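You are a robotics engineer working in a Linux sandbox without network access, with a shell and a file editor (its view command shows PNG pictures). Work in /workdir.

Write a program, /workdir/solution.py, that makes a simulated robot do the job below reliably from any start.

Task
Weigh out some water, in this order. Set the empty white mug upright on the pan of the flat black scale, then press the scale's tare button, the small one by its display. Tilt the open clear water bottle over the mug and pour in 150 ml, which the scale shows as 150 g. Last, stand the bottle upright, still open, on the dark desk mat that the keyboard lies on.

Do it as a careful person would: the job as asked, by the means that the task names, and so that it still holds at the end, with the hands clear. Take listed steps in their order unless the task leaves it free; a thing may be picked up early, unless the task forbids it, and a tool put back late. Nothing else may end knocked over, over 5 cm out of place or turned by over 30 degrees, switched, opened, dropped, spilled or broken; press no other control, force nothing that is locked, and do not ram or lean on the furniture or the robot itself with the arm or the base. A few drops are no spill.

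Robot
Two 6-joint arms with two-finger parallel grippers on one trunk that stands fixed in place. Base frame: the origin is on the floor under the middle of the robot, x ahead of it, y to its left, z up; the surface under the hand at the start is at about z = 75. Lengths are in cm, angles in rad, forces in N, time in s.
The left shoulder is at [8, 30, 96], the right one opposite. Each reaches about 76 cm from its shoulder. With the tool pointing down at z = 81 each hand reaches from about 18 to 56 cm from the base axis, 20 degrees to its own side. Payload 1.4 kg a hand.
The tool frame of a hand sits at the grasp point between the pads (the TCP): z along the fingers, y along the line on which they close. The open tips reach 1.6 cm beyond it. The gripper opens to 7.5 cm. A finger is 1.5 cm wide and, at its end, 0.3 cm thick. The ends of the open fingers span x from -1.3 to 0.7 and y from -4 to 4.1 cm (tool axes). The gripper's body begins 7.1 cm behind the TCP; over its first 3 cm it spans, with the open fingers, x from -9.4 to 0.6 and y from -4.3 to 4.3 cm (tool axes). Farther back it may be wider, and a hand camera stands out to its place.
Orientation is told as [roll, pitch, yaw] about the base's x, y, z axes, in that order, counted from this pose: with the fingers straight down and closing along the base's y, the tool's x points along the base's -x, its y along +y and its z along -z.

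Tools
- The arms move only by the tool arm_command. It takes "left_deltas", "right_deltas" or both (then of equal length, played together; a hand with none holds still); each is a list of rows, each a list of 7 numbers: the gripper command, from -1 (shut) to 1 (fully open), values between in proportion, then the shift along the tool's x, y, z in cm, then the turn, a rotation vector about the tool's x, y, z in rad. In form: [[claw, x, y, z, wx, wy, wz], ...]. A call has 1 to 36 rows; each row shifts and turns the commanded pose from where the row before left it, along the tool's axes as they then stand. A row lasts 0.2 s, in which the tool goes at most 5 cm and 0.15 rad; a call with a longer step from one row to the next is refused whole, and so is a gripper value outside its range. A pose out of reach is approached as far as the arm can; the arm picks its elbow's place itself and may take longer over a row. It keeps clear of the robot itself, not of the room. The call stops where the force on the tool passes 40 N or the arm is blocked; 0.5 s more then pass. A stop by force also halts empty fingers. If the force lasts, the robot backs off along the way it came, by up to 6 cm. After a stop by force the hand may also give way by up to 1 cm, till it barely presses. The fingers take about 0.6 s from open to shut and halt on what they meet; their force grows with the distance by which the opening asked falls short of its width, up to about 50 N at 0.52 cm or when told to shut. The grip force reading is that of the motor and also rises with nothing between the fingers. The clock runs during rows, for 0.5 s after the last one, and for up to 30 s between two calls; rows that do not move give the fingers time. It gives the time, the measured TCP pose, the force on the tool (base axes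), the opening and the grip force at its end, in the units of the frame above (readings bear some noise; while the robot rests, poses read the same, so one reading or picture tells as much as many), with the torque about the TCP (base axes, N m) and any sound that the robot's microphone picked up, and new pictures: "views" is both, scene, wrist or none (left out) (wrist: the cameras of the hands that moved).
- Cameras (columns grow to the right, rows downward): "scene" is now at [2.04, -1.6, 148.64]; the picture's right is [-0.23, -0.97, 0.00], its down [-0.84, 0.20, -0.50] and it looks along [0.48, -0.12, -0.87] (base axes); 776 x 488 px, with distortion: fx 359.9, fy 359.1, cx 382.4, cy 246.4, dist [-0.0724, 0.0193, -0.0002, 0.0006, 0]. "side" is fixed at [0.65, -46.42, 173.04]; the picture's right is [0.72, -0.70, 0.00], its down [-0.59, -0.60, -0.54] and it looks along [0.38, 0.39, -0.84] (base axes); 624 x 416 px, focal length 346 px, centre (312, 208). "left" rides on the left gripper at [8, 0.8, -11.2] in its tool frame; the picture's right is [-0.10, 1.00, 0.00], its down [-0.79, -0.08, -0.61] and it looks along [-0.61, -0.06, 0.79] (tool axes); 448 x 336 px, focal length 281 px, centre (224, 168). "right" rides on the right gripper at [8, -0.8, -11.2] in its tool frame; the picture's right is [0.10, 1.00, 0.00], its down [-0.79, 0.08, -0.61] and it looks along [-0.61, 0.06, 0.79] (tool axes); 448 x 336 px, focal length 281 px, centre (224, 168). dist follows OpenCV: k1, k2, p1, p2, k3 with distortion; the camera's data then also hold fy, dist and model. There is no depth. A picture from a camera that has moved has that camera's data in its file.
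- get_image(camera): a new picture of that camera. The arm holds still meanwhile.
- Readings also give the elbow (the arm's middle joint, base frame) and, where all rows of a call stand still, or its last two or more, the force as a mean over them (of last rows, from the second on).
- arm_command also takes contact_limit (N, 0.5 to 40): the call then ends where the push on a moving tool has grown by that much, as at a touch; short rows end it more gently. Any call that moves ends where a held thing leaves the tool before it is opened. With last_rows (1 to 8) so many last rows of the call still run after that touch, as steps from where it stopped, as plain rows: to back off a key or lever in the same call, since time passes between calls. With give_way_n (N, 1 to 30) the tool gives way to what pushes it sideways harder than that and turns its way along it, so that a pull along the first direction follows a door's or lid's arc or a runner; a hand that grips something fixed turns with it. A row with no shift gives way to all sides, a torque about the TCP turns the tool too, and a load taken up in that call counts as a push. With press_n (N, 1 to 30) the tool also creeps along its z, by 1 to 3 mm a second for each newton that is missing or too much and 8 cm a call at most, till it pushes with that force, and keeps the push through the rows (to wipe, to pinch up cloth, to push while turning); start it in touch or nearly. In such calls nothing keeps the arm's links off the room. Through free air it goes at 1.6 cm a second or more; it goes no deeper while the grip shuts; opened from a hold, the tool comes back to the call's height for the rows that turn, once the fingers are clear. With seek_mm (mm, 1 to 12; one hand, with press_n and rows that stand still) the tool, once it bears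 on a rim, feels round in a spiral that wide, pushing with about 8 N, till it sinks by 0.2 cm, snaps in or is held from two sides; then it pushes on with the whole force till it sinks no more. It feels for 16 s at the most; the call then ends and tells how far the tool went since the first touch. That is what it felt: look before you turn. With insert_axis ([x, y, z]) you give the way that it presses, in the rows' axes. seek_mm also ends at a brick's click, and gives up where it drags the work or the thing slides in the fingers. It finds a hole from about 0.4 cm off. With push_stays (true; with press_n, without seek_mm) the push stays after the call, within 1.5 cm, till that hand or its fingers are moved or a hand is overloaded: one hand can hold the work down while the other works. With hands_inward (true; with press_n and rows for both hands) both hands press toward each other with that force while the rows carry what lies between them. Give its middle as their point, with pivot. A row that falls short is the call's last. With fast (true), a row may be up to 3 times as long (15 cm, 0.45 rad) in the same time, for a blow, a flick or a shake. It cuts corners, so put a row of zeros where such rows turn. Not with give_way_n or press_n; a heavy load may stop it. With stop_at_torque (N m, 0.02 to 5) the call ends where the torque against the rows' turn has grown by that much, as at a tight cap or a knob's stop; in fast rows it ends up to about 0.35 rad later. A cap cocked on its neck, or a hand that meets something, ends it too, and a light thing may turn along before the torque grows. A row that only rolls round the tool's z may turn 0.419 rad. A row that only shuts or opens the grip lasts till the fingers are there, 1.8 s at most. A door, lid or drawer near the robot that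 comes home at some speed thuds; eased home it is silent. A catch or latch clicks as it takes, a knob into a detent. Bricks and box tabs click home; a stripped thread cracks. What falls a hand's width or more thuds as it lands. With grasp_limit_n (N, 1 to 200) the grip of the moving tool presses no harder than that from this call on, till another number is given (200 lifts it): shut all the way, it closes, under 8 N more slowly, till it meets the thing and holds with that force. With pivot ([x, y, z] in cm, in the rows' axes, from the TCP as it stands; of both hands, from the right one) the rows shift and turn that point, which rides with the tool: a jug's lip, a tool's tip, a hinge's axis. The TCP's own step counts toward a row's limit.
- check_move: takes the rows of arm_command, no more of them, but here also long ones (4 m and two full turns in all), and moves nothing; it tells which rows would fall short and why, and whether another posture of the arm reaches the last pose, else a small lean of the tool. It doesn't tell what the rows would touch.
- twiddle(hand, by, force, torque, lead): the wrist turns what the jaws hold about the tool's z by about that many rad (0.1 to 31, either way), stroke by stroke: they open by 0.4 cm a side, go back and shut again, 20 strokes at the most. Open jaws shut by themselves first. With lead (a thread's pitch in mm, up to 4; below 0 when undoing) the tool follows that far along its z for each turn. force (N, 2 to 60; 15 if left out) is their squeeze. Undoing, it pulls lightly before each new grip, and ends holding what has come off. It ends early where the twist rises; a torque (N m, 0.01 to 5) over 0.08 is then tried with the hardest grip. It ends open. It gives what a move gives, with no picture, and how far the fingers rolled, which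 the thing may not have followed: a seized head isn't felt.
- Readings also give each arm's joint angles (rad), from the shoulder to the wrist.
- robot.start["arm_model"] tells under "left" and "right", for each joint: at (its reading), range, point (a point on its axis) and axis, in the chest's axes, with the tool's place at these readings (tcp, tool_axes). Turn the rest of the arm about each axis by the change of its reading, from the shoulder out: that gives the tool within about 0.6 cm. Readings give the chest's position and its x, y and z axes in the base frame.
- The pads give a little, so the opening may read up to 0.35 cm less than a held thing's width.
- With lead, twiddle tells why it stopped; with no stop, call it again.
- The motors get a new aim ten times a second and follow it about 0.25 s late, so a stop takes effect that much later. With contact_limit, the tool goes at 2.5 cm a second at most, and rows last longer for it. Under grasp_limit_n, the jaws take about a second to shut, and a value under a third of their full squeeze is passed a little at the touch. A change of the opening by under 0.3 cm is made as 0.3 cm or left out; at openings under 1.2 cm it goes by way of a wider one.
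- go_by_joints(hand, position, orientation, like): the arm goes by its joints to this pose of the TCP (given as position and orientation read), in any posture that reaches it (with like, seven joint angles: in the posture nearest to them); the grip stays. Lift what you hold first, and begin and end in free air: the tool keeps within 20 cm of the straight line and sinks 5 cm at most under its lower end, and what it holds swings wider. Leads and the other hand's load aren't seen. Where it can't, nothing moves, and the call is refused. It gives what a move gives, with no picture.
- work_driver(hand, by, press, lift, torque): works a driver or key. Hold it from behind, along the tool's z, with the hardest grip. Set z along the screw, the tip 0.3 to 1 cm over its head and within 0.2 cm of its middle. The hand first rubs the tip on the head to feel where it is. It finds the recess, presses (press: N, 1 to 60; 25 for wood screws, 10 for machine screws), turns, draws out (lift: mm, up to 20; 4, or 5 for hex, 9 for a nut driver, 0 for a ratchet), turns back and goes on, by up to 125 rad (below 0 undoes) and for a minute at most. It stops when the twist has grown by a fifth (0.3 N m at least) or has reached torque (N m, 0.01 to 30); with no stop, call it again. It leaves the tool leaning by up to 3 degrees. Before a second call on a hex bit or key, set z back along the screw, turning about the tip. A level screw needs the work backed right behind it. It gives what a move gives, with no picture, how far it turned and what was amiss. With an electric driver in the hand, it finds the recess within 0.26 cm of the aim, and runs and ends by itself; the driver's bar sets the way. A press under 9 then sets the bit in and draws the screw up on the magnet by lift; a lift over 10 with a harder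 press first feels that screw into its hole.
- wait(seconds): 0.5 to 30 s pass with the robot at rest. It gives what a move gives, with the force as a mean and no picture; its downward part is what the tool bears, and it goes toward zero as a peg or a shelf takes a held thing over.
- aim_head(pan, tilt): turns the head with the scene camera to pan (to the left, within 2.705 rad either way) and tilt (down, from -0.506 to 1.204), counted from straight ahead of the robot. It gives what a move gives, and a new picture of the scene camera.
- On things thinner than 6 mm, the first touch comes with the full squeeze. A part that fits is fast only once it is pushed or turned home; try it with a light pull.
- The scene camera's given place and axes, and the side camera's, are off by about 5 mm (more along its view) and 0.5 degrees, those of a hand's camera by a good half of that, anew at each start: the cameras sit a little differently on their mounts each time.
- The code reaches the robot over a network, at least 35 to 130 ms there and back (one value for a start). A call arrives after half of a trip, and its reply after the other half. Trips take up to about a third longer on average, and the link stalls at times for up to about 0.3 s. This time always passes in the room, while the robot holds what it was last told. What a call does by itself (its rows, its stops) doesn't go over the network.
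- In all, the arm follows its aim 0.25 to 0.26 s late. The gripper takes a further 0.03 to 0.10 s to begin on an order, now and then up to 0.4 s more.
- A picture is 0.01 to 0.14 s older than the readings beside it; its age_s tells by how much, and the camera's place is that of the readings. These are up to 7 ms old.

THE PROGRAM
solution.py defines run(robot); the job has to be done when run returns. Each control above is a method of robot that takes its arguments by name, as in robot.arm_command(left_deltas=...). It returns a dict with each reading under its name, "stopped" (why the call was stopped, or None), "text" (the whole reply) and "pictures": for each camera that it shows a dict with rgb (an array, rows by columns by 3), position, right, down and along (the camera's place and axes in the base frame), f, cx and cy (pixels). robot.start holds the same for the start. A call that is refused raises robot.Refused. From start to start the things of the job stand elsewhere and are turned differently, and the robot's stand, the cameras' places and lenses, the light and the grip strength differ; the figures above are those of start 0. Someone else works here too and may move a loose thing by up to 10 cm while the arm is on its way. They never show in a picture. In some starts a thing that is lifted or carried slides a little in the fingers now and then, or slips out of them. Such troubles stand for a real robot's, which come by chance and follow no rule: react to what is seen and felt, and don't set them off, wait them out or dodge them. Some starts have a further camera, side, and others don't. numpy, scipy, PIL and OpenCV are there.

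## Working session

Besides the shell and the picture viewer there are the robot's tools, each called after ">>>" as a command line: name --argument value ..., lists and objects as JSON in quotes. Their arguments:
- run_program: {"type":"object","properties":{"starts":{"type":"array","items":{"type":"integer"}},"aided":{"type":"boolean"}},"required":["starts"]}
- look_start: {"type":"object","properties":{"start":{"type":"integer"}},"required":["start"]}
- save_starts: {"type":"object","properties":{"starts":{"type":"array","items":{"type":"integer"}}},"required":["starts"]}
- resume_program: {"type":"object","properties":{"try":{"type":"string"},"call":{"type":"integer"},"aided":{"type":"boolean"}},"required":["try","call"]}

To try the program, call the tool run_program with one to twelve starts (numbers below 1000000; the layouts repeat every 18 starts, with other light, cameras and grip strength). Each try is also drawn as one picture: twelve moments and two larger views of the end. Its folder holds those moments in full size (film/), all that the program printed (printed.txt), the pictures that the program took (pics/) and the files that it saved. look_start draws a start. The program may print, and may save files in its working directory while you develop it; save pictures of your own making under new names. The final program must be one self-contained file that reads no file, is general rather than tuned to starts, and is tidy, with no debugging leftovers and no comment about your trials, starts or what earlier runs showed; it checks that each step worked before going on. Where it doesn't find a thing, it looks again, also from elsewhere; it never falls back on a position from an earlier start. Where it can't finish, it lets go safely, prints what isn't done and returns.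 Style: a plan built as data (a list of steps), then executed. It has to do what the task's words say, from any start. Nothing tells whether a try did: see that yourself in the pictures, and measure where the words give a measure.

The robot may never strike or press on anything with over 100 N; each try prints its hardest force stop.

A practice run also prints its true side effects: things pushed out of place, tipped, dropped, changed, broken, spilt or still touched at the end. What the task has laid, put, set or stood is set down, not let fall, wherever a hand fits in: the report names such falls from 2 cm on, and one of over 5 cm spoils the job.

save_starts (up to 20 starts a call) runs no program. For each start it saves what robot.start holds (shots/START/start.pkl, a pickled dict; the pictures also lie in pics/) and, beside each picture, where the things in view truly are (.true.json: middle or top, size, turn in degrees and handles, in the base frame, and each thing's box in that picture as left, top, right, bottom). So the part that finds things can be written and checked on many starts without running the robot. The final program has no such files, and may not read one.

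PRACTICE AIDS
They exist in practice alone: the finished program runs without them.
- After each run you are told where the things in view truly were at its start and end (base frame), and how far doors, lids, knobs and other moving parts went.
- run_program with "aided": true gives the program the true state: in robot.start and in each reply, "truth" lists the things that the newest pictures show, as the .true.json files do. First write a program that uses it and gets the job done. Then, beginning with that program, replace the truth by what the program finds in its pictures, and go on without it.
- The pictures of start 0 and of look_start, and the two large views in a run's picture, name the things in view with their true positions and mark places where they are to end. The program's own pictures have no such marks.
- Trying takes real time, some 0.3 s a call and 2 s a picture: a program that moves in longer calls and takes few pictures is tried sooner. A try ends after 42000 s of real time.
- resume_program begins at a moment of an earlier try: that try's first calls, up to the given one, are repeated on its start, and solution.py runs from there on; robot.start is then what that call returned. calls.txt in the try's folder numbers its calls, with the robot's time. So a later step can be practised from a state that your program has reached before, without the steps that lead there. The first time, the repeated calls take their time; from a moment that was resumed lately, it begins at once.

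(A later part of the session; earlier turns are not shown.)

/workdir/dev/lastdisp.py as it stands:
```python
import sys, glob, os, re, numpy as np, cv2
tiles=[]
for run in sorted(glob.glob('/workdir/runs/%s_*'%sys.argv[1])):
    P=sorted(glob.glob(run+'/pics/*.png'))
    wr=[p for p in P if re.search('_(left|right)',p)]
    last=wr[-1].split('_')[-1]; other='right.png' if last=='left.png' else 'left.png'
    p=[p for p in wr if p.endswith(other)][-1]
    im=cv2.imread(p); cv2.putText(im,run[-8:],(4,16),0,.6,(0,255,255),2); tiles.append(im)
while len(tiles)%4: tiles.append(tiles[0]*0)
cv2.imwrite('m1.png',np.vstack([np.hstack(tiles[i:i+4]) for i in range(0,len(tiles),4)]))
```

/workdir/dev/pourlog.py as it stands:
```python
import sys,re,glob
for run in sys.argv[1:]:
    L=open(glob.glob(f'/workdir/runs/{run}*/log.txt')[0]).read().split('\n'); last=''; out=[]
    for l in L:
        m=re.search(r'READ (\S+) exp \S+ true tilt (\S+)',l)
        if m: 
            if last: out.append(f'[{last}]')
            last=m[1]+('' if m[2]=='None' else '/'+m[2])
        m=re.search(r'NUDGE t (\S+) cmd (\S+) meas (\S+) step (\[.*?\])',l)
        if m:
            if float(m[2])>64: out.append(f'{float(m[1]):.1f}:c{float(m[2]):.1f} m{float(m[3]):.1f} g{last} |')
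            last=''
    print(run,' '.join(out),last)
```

>>> run_program --starts '[224,225,226,227,228,229,230,231,232,233,234,240]'

```text
start 224: the program ran to its end; ended at 198 s after 179 calls; force stops 0; side effects: none; picture: runs/024_start224/film.png
truly, at the start (base frame, cm): mug middle [41.2, -28.3, 79.7], turned 0.0 degrees; parts scale pan top [44.8, -1.0, 76.8], turned -90.0 degrees; parts scale tare button middle [34.4, -6.5, 76.9], slid to -0.0 (shut 0.0, open 0.2); water bottle middle [30.9, 13.4, 85.6], turned 96.0 degrees; desk mat middle [65.9, 36.5, 75.1], turned -93.0 degrees; lid middle [35.0, 35.0, 75.6], turned -90.0 degrees; space bar middle [62.4, 45.8, 76.2], slid to -0.0 (shut 0.0, open 0.2); Alt Gr key middle [65.5, 40.8, 76.2], slid to -0.0 (shut 0.0, open 0.2); right Ctrl key middle [66.7, 39.0, 76.2], slid to -0.0 (shut 0.0, open 0.2); Alt key middle [59.4, 50.6, 76.2], slid to -0.0 (shut 0.0, open 0.2); left arrow key middle [67.3, 37.2, 76.2], slid to -0.0 (shut 0.0, open 0.2); parts scale middle [43.0, -1.0, 75.9], turned -90.0 degrees; Menu key middle [58.4, 52.2, 76.1], slid to -0.0 (shut 0.0, open 0.2); down arrow key middle [68.2, 35.6, 76.2], slid to -0.0 (shut 0.0, open 0.2); N key middle [64.9, 45.2, 76.4], slid to -0.0 (shut 0.0, open 0.2); B key middle [63.9, 46.7, 76.4], slid to -0.0 (shut 0.0, open 0.2)
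truly, at the end (base frame, cm): mug middle [46.0, -1.7, 81.5], turned -17.0 degrees; parts scale pan top [44.8, -1.0, 76.8], turned -90.0 degrees; parts scale tare button middle [34.4, -6.5, 76.9], slid to -0.0 (shut 0.0, open 0.2); water bottle middle [56.3, 26.5, 85.9], turned 116.0 degrees; desk mat middle [65.9, 36.5, 75.1], turned -93.0 degrees
truly, parts that move: parts scale tare button slides from 0 (shut) to 2 (open) mm: -0 at the start, -0 to 2 on the way, -0 at the end; space bar slides from 0 (shut) to 2 (open) mm: -0 at the start, -0 to -0 on the way, -0 at the end; Alt Gr key slides from 0 (shut) to 2 (open) mm: -0 at the start, -0 to -0 on the way, -0 at the end; right Ctrl key slides from 0 (shut) to 2 (open) mm: -0 at the start, -0 to -0 on the way, -0 at the end; Alt key slides from 0 (shut) to 2 (open) mm: -0 at the start, -0 to -0 on the way, -0 at the end; left arrow key slides from 0 (shut) to 2 (open) mm: -0 at the start, -0 to -0 on the way, -0 at the end; Menu key slides from 0 (shut) to 2 (open) mm: -0 at the start, -0 to -0 on the way, -0 at the end; down arrow key slides from 0 (shut) to 2 (open) mm: -0 at the start, -0 to -0 on the way, -0 at the end
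Done; the scale shows 152 g.

start 225: the program ran to its end; ended at 207 s after 174 calls; force stops 0; side effects: none; picture: runs/024_start225/film.png
truly, at the start (base frame, cm): mug middle [45.2, -19.9, 79.7], turned -142.0 degrees; parts scale pan top [44.8, -1.0, 76.8], turned -90.0 degrees; parts scale tare button middle [34.4, -6.5, 76.9], slid to -0.0 (shut 0.0, open 0.2); water bottle middle [39.3, 27.1, 85.6], turned -41.0 degrees; desk mat middle [65.9, 36.5, 75.1], turned -93.0 degrees; lid middle [35.0, 35.0, 75.6], turned -90.0 degrees; left arrow key middle [67.3, 37.2, 76.2], slid to -0.0 (shut 0.0, open 0.2); Alt Gr key middle [65.5, 40.8, 76.2], slid to -0.0 (shut 0.0, open 0.2); right Ctrl key middle [66.7, 39.0, 76.2], slid to -0.0 (shut 0.0, open 0.2); down arrow key middle [68.2, 35.6, 76.2], slid to -0.0 (shut 0.0, open 0.2); right arrow key middle [69.3, 34.0, 76.2], slid to -0.0 (shut 0.0, open 0.2); space bar middle [62.4, 45.8, 76.2], slid to -0.0 (shut 0.0, open 0.2); up arrow key middle [69.1, 36.1, 76.3], slid to -0.0 (shut 0.0, open 0.2); full stop key middle [67.9, 40.4, 76.4], slid to -0.0 (shut 0.0, open 0.2); Comma key middle [66.9, 42.0, 76.4], slid to -0.0 (shut 0.0, open 0.2); Slash key middle [68.9, 38.8, 76.4], slid to -0.0 (shut 0.0, open 0.2)
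truly, at the end (base frame, cm): mug middle [43.8, -2.8, 81.5], turned -92.0 degrees; parts scale pan top [44.8, -1.0, 76.8], turned -90.0 degrees; parts scale tare button middle [34.4, -6.5, 76.9], slid to -0.0 (shut 0.0, open 0.2); water bottle middle [60.1, 23.8, 85.9], turned -60.0 degrees; desk mat middle [65.9, 36.5, 75.1], turned -93.0 degrees; lid middle [35.0, 35.0, 75.6], turned -90.0 degrees
truly, parts that move: parts scale tare button slides from 0 (shut) to 2 (open) mm: -0 at the start, -0 to 2 on the way, -0 at the end; left arrow key slides from 0 (shut) to 2 (open) mm: -0 at the start, -0 to -0 on the way, -0 at the end; Alt Gr key slides from 0 (shut) to 2 (open) mm: -0 at the start, -0 to -0 on the way, -0 at the end; right Ctrl key slides from 0 (shut) to 2 (open) mm: -0 at the start, -0 to -0 on the way, -0 at the end; down arrow key slides from 0 (shut) to 2 (open) mm: -0 at the start, -0 to -0 on the way, -0 at the end; right arrow key slides from 0 (shut) to 2 (open) mm: -0 at the start, -0 to -0 on the way, -0 at the end; space bar slides from 0 (shut) to 2 (open) mm: -0 at the start, -0 to -0 on the way, -0 at the end; up arrow key slides from 0 (shut) to 2 (open) mm: -0 at the start, -0 to -0 on the way, -0 at the end
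Done; the scale shows 158 g.

start 226: the program ran to its end; ended at 235 s after 181 calls; force stops 0; side effects: none; picture: runs/024_start226/film.png
truly, at the start (base frame, cm): mug middle [52.9, 8.7, 79.7], turned 123.0 degrees; parts scale pan top [39.5, 31.0, 76.8], turned -45.0 degrees; parts scale tare button middle [36.0, 19.7, 76.9], slid to -0.0 (shut 0.0, open 0.2); water bottle middle [17.0, 51.0, 85.6], turned 156.0 degrees; desk mat middle [27.8, 72.4, 75.1], turned -48.0 degrees; parts scale middle [38.2, 29.7, 75.9], turned -45.0 degrees; memory card middle [44.5, 51.3, 75.1], turned -5.0 degrees; memory card middle [47.7, 55.3, 75.1], turned -63.0 degrees; blue backup stick middle [55.7, 53.9, 75.4], turned 65.0 degrees; spare drive middle [52.2, 59.3, 75.1], turned -21.0 degrees; orange rescue stick middle [59.7, 56.5, 75.4], turned 30.0 degrees; lid middle [7.1, 49.5, 75.6], turned -45.0 degrees
truly, at the end (base frame, cm): mug middle [39.9, 34.0, 81.5], turned 88.0 degrees; parts scale pan top [39.5, 31.0, 76.8], turned -45.0 degrees; parts scale tare button middle [36.0, 19.7, 76.9], slid to -0.0 (shut 0.0, open 0.2); water bottle middle [34.7, 62.6, 85.9], turned -170.0 degrees; desk mat middle [27.8, 72.4, 75.1], turned -48.0 degrees; lid middle [7.1, 49.5, 75.6], turned -45.0 degrees
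truly, parts that move: parts scale tare button slides from 0 (shut) to 2 (open) mm: -0 at the start, -0 to 2 on the way, -0 at the end; top pedestal drawer slides from 0 (shut) to 455 (open) mm: 0 at the start, 0 to 0 on the way, 0 at the end; right Shift key slides from 0 (shut) to 2 (open) mm: -0 at the start, -0 to -0 on the way, -0 at the end; right Ctrl key slides from 0 (shut) to 2 (open) mm: -0 at the start, -0 to -0 on the way, -0 at the end; Menu key slides from 0 (shut) to 2 (open) mm: -0 at the start, -0 to -0 on the way, -0 at the end; FN key slides from 0 (shut) to 2 (open) mm: -0 at the start, -0 to -0 on the way, -0 at the end; Alt key slides from 0 (shut) to 2 (open) mm: -0 at the start, -0 to -0 on the way, -0 at the end; left Ctrl key slides from 0 (shut) to 2 (open) mm: -0 at the start, -0 to -0 on the way, -0 at the end
Done; the scale shows 152 g.

start 227: the program ran to its end; ended at 197 s after 193 calls; force stops 0; side effects: none; picture: runs/024_start227/film.png
truly, at the start (base frame, cm): mug middle [44.9, -40.7, 79.7], turned 25.0 degrees; parts scale pan top [49.8, -11.0, 76.8], turned -90.0 degrees; parts scale tare button middle [39.4, -16.5, 76.9], slid to -0.0 (shut 0.0, open 0.2); water bottle middle [36.2, 12.8, 85.6], turned 7.0 degrees; desk mat middle [70.9, 26.5, 75.1], turned -93.0 degrees; lid middle [40.0, 25.0, 75.6], turned -90.0 degrees; FN key middle [62.4, 43.8, 76.1], slid to -0.0 (shut 0.0, open 0.2); left Ctrl key middle [61.3, 45.6, 76.1], slid to -0.0 (shut 0.0, open 0.2); Menu key middle [63.4, 42.2, 76.1], slid to -0.0 (shut 0.0, open 0.2); Alt key middle [64.4, 40.6, 76.2], slid to -0.0 (shut 0.0, open 0.2); left Shift key middle [63.3, 45.7, 76.3], slid to -0.0 (shut 0.0, open 0.2); space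 bar middle [67.4, 35.8, 76.2], slid to -0.0 (shut 0.0, open 0.2); Z key middle [64.9, 43.1, 76.4], slid to -0.0 (shut 0.0, open 0.2); X key middle [65.9, 41.5, 76.4], slid to -0.0 (shut 0.0, open 0.2); C key middle [66.9, 39.9, 76.4], slid to -0.0 (shut 0.0, open 0.2); V key middle [67.9, 38.3, 76.4], slid to -0.0 (shut 0.0, open 0.2)
truly, at the end (base frame, cm): mug middle [51.3, -12.8, 81.5], turned -17.0 degrees; parts scale pan top [49.8, -11.0, 76.8], turned -90.0 degrees; parts scale tare button middle [39.4, -16.5, 76.9], slid to -0.0 (shut 0.0, open 0.2); water bottle middle [66.9, 15.1, 85.9], turned 24.0 degrees; desk mat middle [70.9, 26.6, 75.1], turned -93.0 degrees
truly, parts that move: parts scale tare button slides from 0 (shut) to 2 (open) mm: -0 at the start, -0 to 2 on the way, -0 at the end; FN key slides from 0 (shut) to 2 (open) mm: -0 at the start, -0 to -0 on the way, -0 at the end; left Ctrl key slides from 0 (shut) to 2 (open) mm: -0 at the start, -0 to -0 on the way, -0 at the end; Menu key slides from 0 (shut) to 2 (open) mm: -0 at the start, -0 to -0 on the way, -0 at the end; Alt key slides from 0 (shut) to 2 (open) mm: -0 at the start, -0 to -0 on the way, -0 at the end; left Shift key slides from 0 (shut) to 2 (open) mm: -0 at the start, -0 to -0 on the way, -0 at the end; space bar slides from 0 (shut) to 2 (open) mm: -0 at the start, -0 to -0 on the way, -0 at the end; Z key slides from 0 (shut) to 2 (open) mm: -0 at the start, -0 to -0 on the way, -0 at the end
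Done; the scale shows 153 g.

start 228: the program ran to its end; ended at 210 s after 187 calls; force stops 0; side effects: none; picture: runs/024_start228/film.png
truly, at the start (base frame, cm): mug middle [57.9, -31.2, 79.7], turned -103.0 degrees; parts scale pan top [54.8, -6.0, 76.8], turned -90.0 degrees; parts scale tare button middle [44.4, -11.5, 76.9], slid to -0.0 (shut 0.0, open 0.2); water bottle middle [53.4, 10.3, 85.6], turned 137.0 degrees; desk mat middle [75.9, 31.5, 75.1], turned -93.0 degrees; lid middle [45.0, 30.0, 75.6], turned -90.0 degrees; FN key middle [67.4, 48.8, 76.1], slid to -0.0 (shut 0.0, open 0.2); Menu key middle [68.4, 47.2, 76.1], slid to -0.0 (shut 0.0, open 0.2); Alt key middle [69.4, 45.6, 76.2], slid to -0.0 (shut 0.0, open 0.2); left Ctrl key middle [66.3, 50.6, 76.1], slid to -0.0 (shut 0.0, open 0.2); space bar middle [72.4, 40.8, 76.2], slid to -0.0 (shut 0.0, open 0.2); Z key middle [69.9, 48.1, 76.4], slid to -0.0 (shut 0.0, open 0.2); left Shift key middle [68.3, 50.7, 76.3], slid to -0.0 (shut 0.0, open 0.2); X key middle [70.9, 46.5, 76.4], slid to -0.0 (shut 0.0, open 0.2); C key middle [71.9, 44.9, 76.4], slid to -0.0 (shut 0.0, open 0.2); V key middle [72.9, 43.3, 76.4], slid to -0.0 (shut 0.0, open 0.2)
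truly, at the end (base frame, cm): mug middle [55.8, -7.6, 81.5], turned -72.0 degrees; parts scale pan top [54.8, -6.0, 76.8], turned -90.0 degrees; parts scale tare button middle [44.4, -11.5, 76.9], slid to -0.0 (shut 0.0, open 0.2); water bottle middle [69.3, 20.8, 85.9], turned 142.0 degrees; desk mat middle [75.9, 31.6, 75.1], turned -93.0 degrees
truly, parts that move: parts scale tare button slides from 0 (shut) to 2 (open) mm: -0 at the start, -0 to 1.3 on the way, -0 at the end; FN key slides from 0 (shut) to 2 (open) mm: -0 at the start, -0 to -0 on the way, -0 at the end; Menu key slides from 0 (shut) to 2 (open) mm: -0 at the start, -0 to -0 on the way, -0 at the end; Alt key slides from 0 (shut) to 2 (open) mm: -0 at the start, -0 to -0 on the way, -0 at the end; left Ctrl key slides from 0 (shut) to 2 (open) mm: -0 at the start, -0 to -0 on the way, -0 at the end; space bar slides from 0 (shut) to 2 (open) mm: -0 at the start, -0 to -0 on the way, -0 at the end; Z key slides from 0 (shut) to 2 (open) mm: -0 at the start, -0 to -0 on the way, -0 at the end; left Shift key slides from 0 (shut) to 2 (open) mm: -0 at the start, -0 to -0 on the way, -0 at the end
Done; the scale shows 151 g.

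start 229: the program ran to its end; ended at 221 s after 188 calls; force stops 0; side effects: none; picture: runs/024_start229/film.png
truly, at the start (base frame, cm): mug middle [45.4, -28.2, 79.7], turned 1.0 degrees; parts scale pan top [44.8, -6.0, 76.8], turned -90.0 degrees; parts scale tare button middle [34.4, -11.5, 76.9], slid to -0.0 (shut 0.0, open 0.2); water bottle middle [32.9, 16.0, 85.6], turned 12.0 degrees; desk mat middle [65.9, 31.5, 75.1], turned -93.0 degrees; lid middle [35.0, 30.0, 75.6], turned -90.0 degrees; parts scale middle [43.0, -6.0, 75.9], turned -90.0 degrees; Alt key middle [59.4, 45.6, 76.2], slid to -0.0 (shut 0.0, open 0.2); space bar middle [62.4, 40.8, 76.2], slid to -0.0 (shut 0.0, open 0.2); Menu key middle [58.4, 47.2, 76.1], slid to -0.0 (shut 0.0, open 0.2); FN key middle [57.4, 48.8, 76.1], slid to -0.0 (shut 0.0, open 0.2); left Ctrl key middle [56.3, 50.6, 76.1], slid to -0.0 (shut 0.0, open 0.2); Alt Gr key middle [65.5, 35.8, 76.2], slid to -0.0 (shut 0.0, open 0.2); C key middle [61.9, 44.9, 76.4], slid to -0.0 (shut 0.0, open 0.2); V key middle [62.9, 43.3, 76.4], slid to -0.0 (shut 0.0, open 0.2); X key middle [60.9, 46.5, 76.4], slid to -0.0 (shut 0.0, open 0.2)
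truly, at the end (base frame, cm): mug middle [46.4, -6.9, 81.5], turned -1.0 degrees; parts scale pan top [44.8, -6.0, 76.8], turned -90.0 degrees; parts scale tare button middle [34.4, -11.5, 76.9], slid to -0.0 (shut 0.0, open 0.2); water bottle middle [60.4, 20.0, 85.9], turned 15.0 degrees; desk mat middle [65.9, 31.5, 75.1], turned -93.0 degrees
truly, parts that move: parts scale tare button slides from 0 (shut) to 2 (open) mm: -0 at the start, -0 to 2 on the way, -0 at the end; Alt key slides from 0 (shut) to 2 (open) mm: -0 at the start, -0 to -0 on the way, -0 at the end; space bar slides from 0 (shut) to 2 (open) mm: -0 at the start, -0 to -0 on the way, -0 at the end; Menu key slides from 0 (shut) to 2 (open) mm: -0 at the start, -0 to -0 on the way, -0 at the end; FN key slides from 0 (shut) to 2 (open) mm: -0 at the start, -0 to -0 on the way, -0 at the end; left Ctrl key slides from 0 (shut) to 2 (open) mm: -0 at the start, -0 to -0 on the way, -0 at the end; Alt Gr key slides from 0 (shut) to 2 (open) mm: -0 at the start, -0 to -0 on the way, -0 at the end; C key slides from 0 (shut) to 2 (open) mm: -0 at the start, -0 to -0 on the way, -0 at the end
Could not pick up the mug: the hand's camera does not see the mug where it should be.
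Done; the scale shows 151 g.

start 230: the program ran to its end; ended at 205 s after 178 calls; force stops 0; side effects: none; picture: runs/024_start230/film.png
truly, at the start (base frame, cm): mug middle [48.1, -25.6, 79.7], turned 55.0 degrees; parts scale pan top [54.8, -1.0, 76.8], turned -90.0 degrees; parts scale tare button middle [44.4, -6.5, 76.9], slid to -0.0 (shut 0.0, open 0.2); water bottle middle [46.6, 23.0, 85.6], turned 67.0 degrees; desk mat middle [75.9, 36.5, 75.1], turned -93.0 degrees; lid middle [45.0, 35.0, 75.6], turned -90.0 degrees; parts scale middle [53.0, -1.0, 75.9], turned -90.0 degrees; nut middle [69.8, -59.8, 76.8], turned -90.0 degrees
truly, at the end (base frame, cm): mug middle [56.0, -0.8, 81.5], turned 27.0 degrees; parts scale pan top [54.8, -1.0, 76.8], turned -90.0 degrees; parts scale tare button middle [44.4, -6.5, 76.9], slid to -0.0 (shut 0.0, open 0.2); water bottle middle [68.7, 25.9, 85.9], turned 78.0 degrees; desk mat middle [75.9, 36.6, 75.1], turned -93.0 degrees
truly, parts that move: parts scale tare button slides from 0 (shut) to 2 (open) mm: -0 at the start, -0 to 1.5 on the way, -0 at the end; FN key slides from 0 (shut) to 2 (open) mm: -0 at the start, -0 to -0 on the way, -0 at the end; Menu key slides from 0 (shut) to 2 (open) mm: -0 at the start, -0 to -0 on the way, -0 at the end; left Ctrl key slides from 0 (shut) to 2 (open) mm: -0 at the start, -0 to -0 on the way, -0 at the end; Alt key slides from 0 (shut) to 2 (open) mm: -0 at the start, -0 to -0 on the way, -0 at the end; space bar slides from 0 (shut) to 2 (open) mm: -0 at the start, -0 to -0 on the way, -0 at the end; left Shift key slides from 0 (shut) to 2 (open) mm: -0 at the start, -0 to -0 on the way, -0 at the end; Z key slides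 from 0 (shut) to 2 (open) mm: -0 at the start, -0 to -0 on the way, -0 at the end
Done; the scale shows 151 g.

start 231: the program ran to its end; ended at 265 s after 238 calls; force stops 0; side effects: none; picture: runs/024_start231/film.png
truly, at the start (base frame, cm): mug middle [47.7, -37.2, 79.7], turned 58.0 degrees; parts scale pan top [54.8, -11.0, 76.8], turned -90.0 degrees; parts scale tare button middle [44.4, -16.5, 76.9], slid to -0.0 (shut 0.0, open 0.2); water bottle middle [42.9, 13.7, 85.6], turned 7.0 degrees; desk mat middle [75.9, 26.5, 75.1], turned -93.0 degrees; lid middle [45.0, 25.0, 75.6], turned -90.0 degrees; left Ctrl key middle [66.3, 45.6, 76.1], slid to -0.0 (shut 0.0, open 0.2); FN key middle [67.4, 43.8, 76.1], slid to -0.0 (shut 0.0, open 0.2); Menu key middle [68.4, 42.2, 76.1], slid to -0.0 (shut 0.0, open 0.2); Alt key middle [69.4, 40.6, 76.2], slid to -0.0 (shut 0.0, open 0.2); left Shift key middle [68.3, 45.7, 76.3], slid to -0.0 (shut 0.0, open 0.2); Z key middle [69.9, 43.1, 76.4], slid to -0.0 (shut 0.0, open 0.2); X key middle [70.9, 41.5, 76.4], slid to -0.0 (shut 0.0, open 0.2); space bar middle [72.4, 35.8, 76.2], slid to -0.0 (shut 0.0, open 0.2); C key middle [71.9, 39.9, 76.4], slid to -0.0 (shut 0.0, open 0.2); V key middle [72.9, 38.3, 76.4], slid to -0.0 (shut 0.0, open 0.2)
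truly, at the end (base frame, cm): mug middle [56.4, -9.9, 81.5], turned 16.0 degrees; parts scale pan top [54.8, -11.0, 76.8], turned -90.0 degrees; parts scale tare button middle [44.4, -16.5, 76.9], slid to -0.0 (shut 0.0, open 0.2); water bottle middle [70.5, 15.6, 85.9], turned 16.0 degrees; desk mat middle [75.9, 26.5, 75.1], turned -93.0 degrees
truly, parts that move: parts scale tare button slides from 0 (shut) to 2 (open) mm: -0 at the start, -0 to 2 on the way, -0 at the end; left Ctrl key slides from 0 (shut) to 2 (open) mm: -0 at the start, -0 to -0 on the way, -0 at the end; FN key slides from 0 (shut) to 2 (open) mm: -0 at the start, -0 to -0 on the way, -0 at the end; Menu key slides from 0 (shut) to 2 (open) mm: -0 at the start, -0 to -0 on the way, -0 at the end; Alt key slides from 0 (shut) to 2 (open) mm: -0 at the start, -0 to -0 on the way, -0 at the end; left Shift key slides from 0 (shut) to 2 (open) mm: -0 at the start, -0 to -0 on the way, -0 at the end; Z key slides from 0 (shut) to 2 (open) mm: -0 at the start, -0 to -0 on the way, -0 at the end; X key slides from 0 (shut) to 2 (open) mm: -0 at the start, -0 to -0 on the way, -0 at the end
Could not pick up the bottle: the bottle does not stay in its place.
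Done; the scale shows 149 g.

start 232: the program ran to its end; ended at 200 s after 191 calls; force stops 0; side effects: none; picture: runs/024_start232/film.png
truly, at the start (base frame, cm): mug middle [50.6, -32.8, 79.7], turned -166.0 degrees; parts scale pan top [54.8, -1.0, 76.8], turned -90.0 degrees; parts scale tare button middle [44.4, -6.5, 76.9], slid to -0.0 (shut 0.0, open 0.2); water bottle middle [44.9, 21.1, 85.6], turned 82.0 degrees; desk mat middle [75.9, 36.5, 75.1], turned -93.0 degrees; lid middle [45.0, 35.0, 75.6], turned -90.0 degrees; parts scale middle [53.0, -1.0, 75.9], turned -90.0 degrees; Alt key middle [69.4, 50.6, 76.2], slid to -0.0 (shut 0.0, open 0.2); space bar middle [72.4, 45.8, 76.2], slid to -0.0 (shut 0.0, open 0.2); Menu key middle [68.4, 52.2, 76.1], slid to -0.0 (shut 0.0, open 0.2); FN key middle [67.4, 53.8, 76.1], slid to -0.0 (shut 0.0, open 0.2); left Ctrl key middle [66.3, 55.6, 76.1], slid to -0.0 (shut 0.0, open 0.2); Alt Gr key middle [75.5, 40.8, 76.2], slid to -0.0 (shut 0.0, open 0.2); nut middle [69.8, -59.8, 76.8], turned -90.0 degrees; C key middle [71.9, 49.9, 76.4], slid to -0.0 (shut 0.0, open 0.2); V key middle [72.9, 48.3, 76.4], slid to -0.0 (shut 0.0, open 0.2)
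truly, at the end (base frame, cm): mug middle [54.9, -2.5, 81.5], turned -85.0 degrees; parts scale pan top [54.8, -1.0, 76.8], turned -90.0 degrees; parts scale tare button middle [44.4, -6.5, 76.9], slid to -0.0 (shut 0.0, open 0.2); water bottle middle [71.9, 26.1, 85.9], turned 88.0 degrees; desk mat middle [75.9, 36.6, 75.1], turned -93.0 degrees
truly, parts that move: parts scale tare button slides from 0 (shut) to 2 (open) mm: -0 at the start, -0 to 2 on the way, -0 at the end; Alt key slides from 0 (shut) to 2 (open) mm: -0 at the start, -0 to -0 on the way, -0 at the end; space bar slides from 0 (shut) to 2 (open) mm: -0 at the start, -0 to -0 on the way, -0 at the end; Menu key slides from 0 (shut) to 2 (open) mm: -0 at the start, -0 to -0 on the way, -0 at the end; FN key slides from 0 (shut) to 2 (open) mm: -0 at the start, -0 to -0 on the way, -0 at the end; left Ctrl key slides from 0 (shut) to 2 (open) mm: -0 at the start, -0 to -0 on the way, -0 at the end; Alt Gr key slides from 0 (shut) to 2 (open) mm: -0 at the start, -0 to -0 on the way, -0 at the end; C key slides from 0 (shut) to 2 (open) mm: -0 at the start, -0 to -0 on the way, -0 at the end
Done; the scale shows 152 g.

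start 233: the program ran to its end; ended at 194 s after 183 calls; force stops 0; side effects: none; picture: runs/024_start233/film.png
truly, at the start (base frame, cm): mug middle [48.4, -35.9, 79.7], turned 17.0 degrees; parts scale pan top [49.8, -6.0, 76.8], turned -90.0 degrees; parts scale tare button middle [39.4, -11.5, 76.9], slid to -0.0 (shut 0.0, open 0.2); water bottle middle [48.4, 7.1, 85.6], turned 87.0 degrees; desk mat middle [70.9, 31.5, 75.1], turned -93.0 degrees; lid middle [40.0, 30.0, 75.6], turned -90.0 degrees; Alt key middle [64.4, 45.6, 76.2], slid to -0.0 (shut 0.0, open 0.2); Menu key middle [63.4, 47.2, 76.1], slid to -0.0 (shut 0.0, open 0.2); FN key middle [62.4, 48.8, 76.1], slid to -0.0 (shut 0.0, open 0.2); space bar middle [67.4, 40.8, 76.2], slid to -0.0 (shut 0.0, open 0.2); left Ctrl key middle [61.3, 50.6, 76.1], slid to -0.0 (shut 0.0, open 0.2); X key middle [65.9, 46.5, 76.4], slid to -0.0 (shut 0.0, open 0.2); C key middle [66.9, 44.9, 76.4], slid to -0.0 (shut 0.0, open 0.2); Z key middle [64.9, 48.1, 76.4], slid to -0.0 (shut 0.0, open 0.2); V key middle [67.9, 43.3, 76.4], slid to -0.0 (shut 0.0, open 0.2); left Shift key middle [63.3, 50.7, 76.3], slid to -0.0 (shut 0.0, open 0.2)
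truly, at the end (base frame, cm): mug middle [50.1, -5.5, 81.5], turned 17.0 degrees; parts scale pan top [49.8, -6.0, 76.8], turned -90.0 degrees; parts scale tare button middle [39.4, -11.5, 76.9], slid to -0.0 (shut 0.0, open 0.2); water bottle middle [64.0, 21.8, 85.9], turned 86.0 degrees; desk mat middle [70.9, 31.5, 75.1], turned -93.0 degrees
truly, parts that move: parts scale tare button slides from 0 (shut) to 2 (open) mm: -0 at the start, -0 to 2 on the way, -0 at the end; Alt key slides from 0 (shut) to 2 (open) mm: -0 at the start, -0 to -0 on the way, -0 at the end; Menu key slides from 0 (shut) to 2 (open) mm: -0 at the start, -0 to -0 on the way, -0 at the end; FN key slides from 0 (shut) to 2 (open) mm: -0 at the start, -0 to -0 on the way, -0 at the end; space bar slides from 0 (shut) to 2 (open) mm: -0 at the start, -0 to -0 on the way, -0 at the end; left Ctrl key slides from 0 (shut) to 2 (open) mm: -0 at the start, -0 to -0 on the way, -0 at the end; X key slides from 0 (shut) to 2 (open) mm: -0 at the start, -0 to -0 on the way, -0 at the end; C key slides from 0 (shut) to 2 (open) mm: -0 at the start, -0 to -0 on the way, -0 at the end
Done; the scale shows 151 g.

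start 234: the program ran to its end; ended at 221 s after 214 calls; force stops 0; side effects: none; picture: runs/024_start234/film.png
truly, at the start (base frame, cm): mug middle [49.5, -43.3, 79.7], turned -69.0 degrees; parts scale pan top [49.8, -11.0, 76.8], turned -90.0 degrees; parts scale tare button middle [39.4, -16.5, 76.9], slid to -0.0 (shut 0.0, open 0.2); water bottle middle [34.9, 13.0, 85.6], turned -118.0 degrees; desk mat middle [70.9, 26.5, 75.1], turned -93.0 degrees; lid middle [40.0, 25.0, 75.6], turned -90.0 degrees; FN key middle [62.4, 43.8, 76.1], slid to -0.0 (shut 0.0, open 0.2); left Ctrl key middle [61.3, 45.6, 76.1], slid to -0.0 (shut 0.0, open 0.2); Menu key middle [63.4, 42.2, 76.1], slid to -0.0 (shut 0.0, open 0.2); Alt key middle [64.4, 40.6, 76.2], slid to -0.0 (shut 0.0, open 0.2); left Shift key middle [63.3, 45.7, 76.3], slid to -0.0 (shut 0.0, open 0.2); space bar middle [67.4, 35.8, 76.2], slid to -0.0 (shut 0.0, open 0.2); Z key middle [64.9, 43.1, 76.4], slid to -0.0 (shut 0.0, open 0.2); X key middle [65.9, 41.5, 76.4], slid to -0.0 (shut 0.0, open 0.2); C key middle [66.9, 39.9, 76.4], slid to -0.0 (shut 0.0, open 0.2); V key middle [67.9, 38.3, 76.4], slid to -0.0 (shut 0.0, open 0.2)
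truly, at the end (base frame, cm): mug middle [50.6, -13.3, 81.5], turned -47.0 degrees; parts scale pan top [49.8, -11.0, 76.8], turned -90.0 degrees; parts scale tare button middle [39.4, -16.5, 76.9], slid to -0.0 (shut 0.0, open 0.2); water bottle middle [62.3, 19.8, 85.9], turned -82.0 degrees; desk mat middle [70.9, 26.6, 75.1], turned -93.0 degrees
truly, parts that move: parts scale tare button slides from 0 (shut) to 2 (open) mm: -0 at the start, -0 to 1.9 on the way, -0 at the end; FN key slides from 0 (shut) to 2 (open) mm: -0 at the start, -0 to -0 on the way, -0 at the end; left Ctrl key slides from 0 (shut) to 2 (open) mm: -0 at the start, -0 to -0 on the way, -0 at the end; Menu key slides from 0 (shut) to 2 (open) mm: -0 at the start, -0 to -0 on the way, -0 at the end; Alt key slides from 0 (shut) to 2 (open) mm: -0 at the start, -0 to -0 on the way, -0 at the end; left Shift key slides from 0 (shut) to 2 (open) mm: -0 at the start, -0 to -0 on the way, -0 at the end; space bar slides from 0 (shut) to 2 (open) mm: -0 at the start, -0 to -0 on the way, -0 at the end; Z key slides from 0 (shut) to 2 (open) mm: -0 at the start, -0 to -0 on the way, -0 at the end
Done; the scale shows 153 g.

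start 240: the program ran to its end; ended at 216 s after 185 calls; force stops 0; side effects: none; picture: runs/024_start240/film.png
truly, at the start (base frame, cm): mug middle [59.1, -30.7, 79.7], turned -4.0 degrees; parts scale pan top [54.8, -11.0, 76.8], turned -90.0 degrees; parts scale tare button middle [44.4, -16.5, 76.9], slid to -0.0 (shut 0.0, open 0.2); water bottle middle [40.4, 11.4, 85.6], turned -86.0 degrees; desk mat middle [75.9, 26.5, 75.1], turned -93.0 degrees; lid middle [45.0, 25.0, 75.6], turned -90.0 degrees; left Ctrl key middle [66.3, 45.6, 76.1], slid to -0.0 (shut 0.0, open 0.2); FN key middle [67.4, 43.8, 76.1], slid to -0.0 (shut 0.0, open 0.2); Menu key middle [68.4, 42.2, 76.1], slid to -0.0 (shut 0.0, open 0.2); Alt key middle [69.4, 40.6, 76.2], slid to -0.0 (shut 0.0, open 0.2); left Shift key middle [68.3, 45.7, 76.3], slid to -0.0 (shut 0.0, open 0.2); Z key middle [69.9, 43.1, 76.4], slid to -0.0 (shut 0.0, open 0.2); X key middle [70.9, 41.5, 76.4], slid to -0.0 (shut 0.0, open 0.2); space bar middle [72.4, 35.8, 76.2], slid to -0.0 (shut 0.0, open 0.2); C key middle [71.9, 39.9, 76.4], slid to -0.0 (shut 0.0, open 0.2); V key middle [72.9, 38.3, 76.4], slid to -0.0 (shut 0.0, open 0.2)
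truly, at the end (base frame, cm): mug middle [56.5, -11.1, 81.5], turned -16.0 degrees; parts scale pan top [54.8, -11.0, 76.8], turned -90.0 degrees; parts scale tare button middle [44.4, -16.5, 76.9], slid to -0.0 (shut 0.0, open 0.2); water bottle middle [69.0, 14.8, 85.9], turned -64.0 degrees; desk mat middle [75.9, 26.5, 75.1], turned -93.0 degrees
truly, parts that move: parts scale tare button slides from 0 (shut) to 2 (open) mm: -0 at the start, -0 to 2 on the way, -0 at the end; left Ctrl key slides from 0 (shut) to 2 (open) mm: -0 at the start, -0 to -0 on the way, -0 at the end; FN key slides from 0 (shut) to 2 (open) mm: -0 at the start, -0 to -0 on the way, -0 at the end; Menu key slides from 0 (shut) to 2 (open) mm: -0 at the start, -0 to -0 on the way, -0 at the end; Alt key slides from 0 (shut) to 2 (open) mm: -0 at the start, -0 to -0 on the way, -0 at the end; left Shift key slides from 0 (shut) to 2 (open) mm: -0 at the start, -0 to -0 on the way, -0 at the end; Z key slides from 0 (shut) to 2 (open) mm: -0 at the start, -0 to -0 on the way, -0 at the end; X key slides from 0 (shut) to 2 (open) mm: -0 at the start, -0 to -0 on the way, -0 at the end
Could not pick up the mug: the hand's camera does not see the mug where it should be.
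Done; the scale shows 149 g.
```

```bash
cd /workdir/dev; python3 lastdisp.py 024; python3 pourlog.py $(cd ../runs; ls -d 024_*) | sed -E 's/ m[0-9.]* / /g' | awk '{n=split($0,a,"|"); s=$1; for(i=n-6;i<=n;i++) s=s "|" a[i]; print s}'; grep -n "locate bottle\|TROUBLE\|pick_bottle" ../runs/024_start231/log.txt | cut -c1-170 | head -50
```

```text
024_start224| 150.5:c84.6 g100 | 151.8:c84.7 g120 | 153.2:c84.9 g128 | 154.3:c85.2 g136 | 155.4:c85.4 g144 | 156.5:c86.0 g150 | [152] 152
024_start225| 154.1:c84.7 g57 | 155.4:c85.2 g71 | 156.6:c86.2 g89 | 157.8:c87.3 g108 | 159.0:c88.7 g127 | 160.2:c88.9 g148 | [158] 158
024_start226| 180.9:c79.3 g86 | 182.1:c80.1 g105 | 183.3:c80.1 g120 | 184.5:c80.1 g129 | 185.7:c80.2 g136 | 186.8:c81.3 g143 | [152] 152
024_start227| 147.4:c85.9 g117 | 148.4:c85.9 g127 | 149.4:c85.9 g134 | 150.4:c86.5 g138 | 151.4:c86.5 g145 | 152.3:c87.2 g150 | [153] 153
024_start228| 157.4:c85.8 g87 | 158.6:c86.1 g104 | 159.8:c86.8 g118 | 161.0:c86.9 g129 | 162.2:c86.9 g138 | 163.4:c87.6 g145 | [151] 151
024_start229| 172.2:c84.2 g97 | 173.4:c84.7 g112 | 174.6:c85.1 g120 | 175.8:c85.3 g133 | 176.9:c85.8 g142 | 178.1:c85.8 g150 | [151] 151
024_start230| 153.1:c82.6 g85 | 154.3:c83.2 g99 | 155.5:c83.8 g113 | 156.9:c84.0 g125 | 158.2:c84.0 g134 | 159.3:c84.9 g143 | [151] 151
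024_start231| 216.8:c85.5 g109 | 217.8:c86.5 g118 | 218.8:c86.3 g129 | 219.8:c86.3 g136 | 220.7:c86.7 g142 | 221.7:c86.7 g148 | [149] 149
024_start232| 148.2:c86.4 g100 | 149.2:c87.2 g111 | 150.2:c87.2 g124 | 151.3:c87.2 g133 | 152.4:c87.5 g140 | 153.4:c88.0 g146 | [152] 152
024_start233| 148.2:c84.8 g100 | 149.3:c84.8 g112 | 150.4:c85.8 g124 | 151.4:c85.8 g134 | 152.5:c85.8 g142 | 153.7:c86.2 g150 | [151] 151
024_start234| 174.2:c84.3 g114 | 175.1:c84.7 g123 | 176.1:c84.7 g132 | 177.1:c84.7 g139 | 178.1:c85.1 g144 | 179.1:c85.8 g151 | [153] 153
024_start240| 167.6:c81.4 g97 | 168.7:c82.1 g111 | 169.8:c82.1 g123 | 171.0:c82.1 g131 | 172.2:c82.9 g139 | 173.3:c82.8 g147 | [149] 149
62:#57 t91.1 pick_bottle/travel l n19 [33.17 27.05 86.18] F [1.  2.7 0.7] w 7.5 0.1 
63:#58 t91.8 pick_bottle/travel/settle l n1 [32.56 26.42 85.92] F [ 4.   4.2 -1.9] w 7.5 0.1 
64:#59    locate bottle_outline q 0.61 at [44.   13.06 75.09] d [ 1.   -1.14  0.09] rot [-0.8 -0.7  0. ]
65:#60 t93.9 pick_bottle/close_in/line l n7 [36.17 21.51 85.27] F [-3.3  1.1  1.8] w 7.5 0.0 
66:#61 t94.7 pick_bottle/close_in/line/settle l n1 [36.87 21.67 85.42] F [-3.4  0.1  1.8] w 7.5 0.1 
67:#62    locate bottle_outline q 0.62 at [44.04 13.46 74.73] d [ 0.05  0.4  -0.36] rot [-0.2 -0.9 -0.1]
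68:#63 t96.4 pick_bottle/close_in/line l n5 [39.25 18.94 84.54] F [-3.   1.7  2.2] w 7.5 0.0 
69:#64    locate bottle_outline q 0.60 at [44.   13.65 74.74] d [-0.04  0.19  0.01] rot [ 0.3 -1.2 -0.1]
70:#65 t98.1 pick_bottle/close_in/line l n5 [41.76 16.18 84.04] F [-2.2  1.3  2.4] w 7.5 0.0 
71:#66    locate bottle_outline q 0.79 at [42.66 14.81 74.63] d [-1.34  1.16 -0.11] rot [1.1 1.2 0.1]
72:#67 t99.3 pick_bottle/close_in/line l n2 [41.23 16.86 83.88] F [ 2.4 -1.7 -1.7] w 7.5 0.1 
73:#68 t100.0 pick_bottle/close_in/line/settle l n1 [40.82 17.16 84.03] F [ 3.5 -1.1 -3.4] w 7.5 0.0 
74:#69    locate bottle_outline q 0.73 at [43.6  13.22 74.73] d [ 0.94 -1.59  0.11] rot [ 0.3 -0.2  0.2]
75:#70 t101.4 pick_bottle/close_in/line l n3 [40.99 15.86 84.06] F [-2.1  1.3  2.1] w 7.5 0.1 
76:#71 t102.2 pick_bottle/close_in/line/settle l n1 [41.41 15.7  83.89] F [-1.2  0.5  4.5] w 7.5 0.0 
77:#72    locate bottle_outline q 0.67 at [42.63 14.8  74.59] d [-0.97  1.58 -0.15] rot [0.9 1.1 0.1]
78:#73 t103.6 pick_bottle/close_in/line l n3 [41.23 17.05 84.  ] F [ 2.8 -1.1 -5.1] w 7.5 0.1 
79:#74 t104.3 pick_bottle/close_in/line/settle l n1 [40.59 17.09 84.04] F [ 3.8 -0.4 -5. ] w 7.5 0.1 
80:#75    locate bottle_outline q 0.73 at [43.58 13.12 74.76] d [ 0.95 -1.67  0.17] rot [-0.3 -0.4  0.1]
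81:#76 t105.7 pick_bottle/close_in/line l n3 [41.06 15.9  83.95] F [-0.6  1.4  1.9] w 7.5 0.0 
82:#77 t106.4 pick_bottle/close_in/line/settle l n1 [41.46 15.64 84.13] F [-2.8  0.5  1.9] w 7.5 0.1 
83:#78    locate bottle_outline q 0.71 at [42.65 14.73 74.63] d [-0.93  1.61 -0.13] rot [0.6 0.8 0.2]
84:#79 t107.8 pick_bottle/close_in/line l n3 [40.98 16.87 83.78] F [ 3.9 -1.8 -4.3] w 7.5 0.0 
85:#80 t108.5 pick_bottle/close_in/line/settle l n1 [40.67 17.2  83.96] F [ 2.2 -1.1 -3. ] w 7.5 0.1 
86:#81 t110.3 pick_bottle/line l n6 [38.05 20.25 84.56] F [ 2.7 -1.5 -3. ] w 7.5 0.0 
87:TROUBLE <run_path>.Trouble: the bottle does not stay in its place
108:#98 t152.8 pick_bottle/travel l n19 [32.62 26.58 86.51] F [-0.5 -0.1  1.2] w 7.5 0.1 
109:#99    locate bottle_outline q 0.57 at [44.05 12.94 75.06] d [ 1.05 -1.26  0.06] rot [-1.4 -1.  -0. ]
110:#100 t154.9 pick_bottle/close_in/line l n7 [36.25 21.46 84.87] F [-3.8  1.4  3.9] w 7.5 0.1 
111:#101 t155.6 pick_bottle/close_in/line/settle l n1 [36.84 21.63 85.12] F [-0.9 -0.3 -2.4] w 7.5 0.1 
112:#102    locate bottle_outline q 0.65 at [44.16 13.26 74.77] d [ 0.11  0.32 -0.3 ] rot [-0.8 -1.2 -0.1]
113:#103 t157.3 pick_bottle/close_in/line l n5 [39.44 18.99 84.51] F [-2.3  1.9  2.1] w 7.5 0.0 
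114:#104    locate bottle_outline q 0.68 at [43.5  12.83 74.73] d [-0.66 -0.42 -0.04] rot [-1.7  0.1  0.1]
115:#105 t159.1 pick_bottle/close_in/line l n5 [41.39 15.6  83.99] F [-2.9  1.8  2.2] w 7.5 0.1 
116:#106    locate bottle_outline q 0.66 at [42.66 14.71 74.61] d [-0.84  1.88 -0.13] rot [1.1 1.2 0.1]
117:#107 t160.4 pick_bottle/close_in/line l n3 [41.17 16.79 83.94] F [ 1.2 -0.6 -2.5] w 7.5 0.1 
118:#108 t161.1 pick_bottle/close_in/line/settle l n1 [40.76 17.09 83.98] F [ 3.1 -1.1 -2.5] w 7.5 0.1 
119:#109    locate bottle_outline q 0.72 at [43.56 13.25 74.7 ] d [ 0.9  -1.46  0.1 ] rot [0.4 0.1 0.1]
120:#110 t162.5 pick_bottle/close_in/line l n3 [41.   15.85 83.93] F [-1.7  2.   0.6] w 7.5 0.0 
121:#111 t163.2 pick_bottle/close_in/line/settle l n1 [41.51 15.62 84.04] F [-2.1  1.3  0.6] w 7.5 0.1 
122:#112    locate bottle_outline q 0.71 at [42.67 14.71 74.66] d [-0.88  1.47 -0.04] rot [0.6 0.9 0.1]
123:#113 t164.6 pick_bottle/close_in/line l n3 [41.15 16.92 83.88] F [ 1.8 -1.8 -2.4] w 7.5 0.1 
124:#114 t165.3 pick_bottle/close_in/line/settle l n1 [40.66 17.14 84.07] F [ 4.9 -0.8 -4.6] w 7.5 0.1 
125:#115    locate bottle_outline q 0.66 at [42.55 15.13 74.67] d [-0.12  0.42  0.01] rot [1.5 0.8 0.1]
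126:#116 t167.5 pick_bottle/line l n7 [42.97 14.5  83.42] F [-2.9  1.3  1.1] w 7.5 0.1 
127:#117 t168.2 pick_bottle/line/settle l n1 [43.23 14.15 83.18] F [-2.6  1.4  2.8] w 7.5 0.1 
128:#118 t170.9 pick_bottle/take/grip l n2 [43.21 13.94 83.19] F [-0.3  0.7  1.8] w 5.9 12.1 
130:#120 t172.8 pick_bottle/take/line l n6 [41.56 14.63 84.37] F [-0.1 -0.6 -7.5] w 5.89 11.8 
131:#121 t174.3 pick_bottle/take/line/settle l n5 [43.04 14.4  86.83] F [ 0.2 -0.6 -6.1] w 5.89 11.4 
132:#122 t175.1 pick_bottle/take/line/settle l n1 [43.25 14.21 87.34] F [-1.8 -0.3 -2.6] w 5.89 11.4 
```

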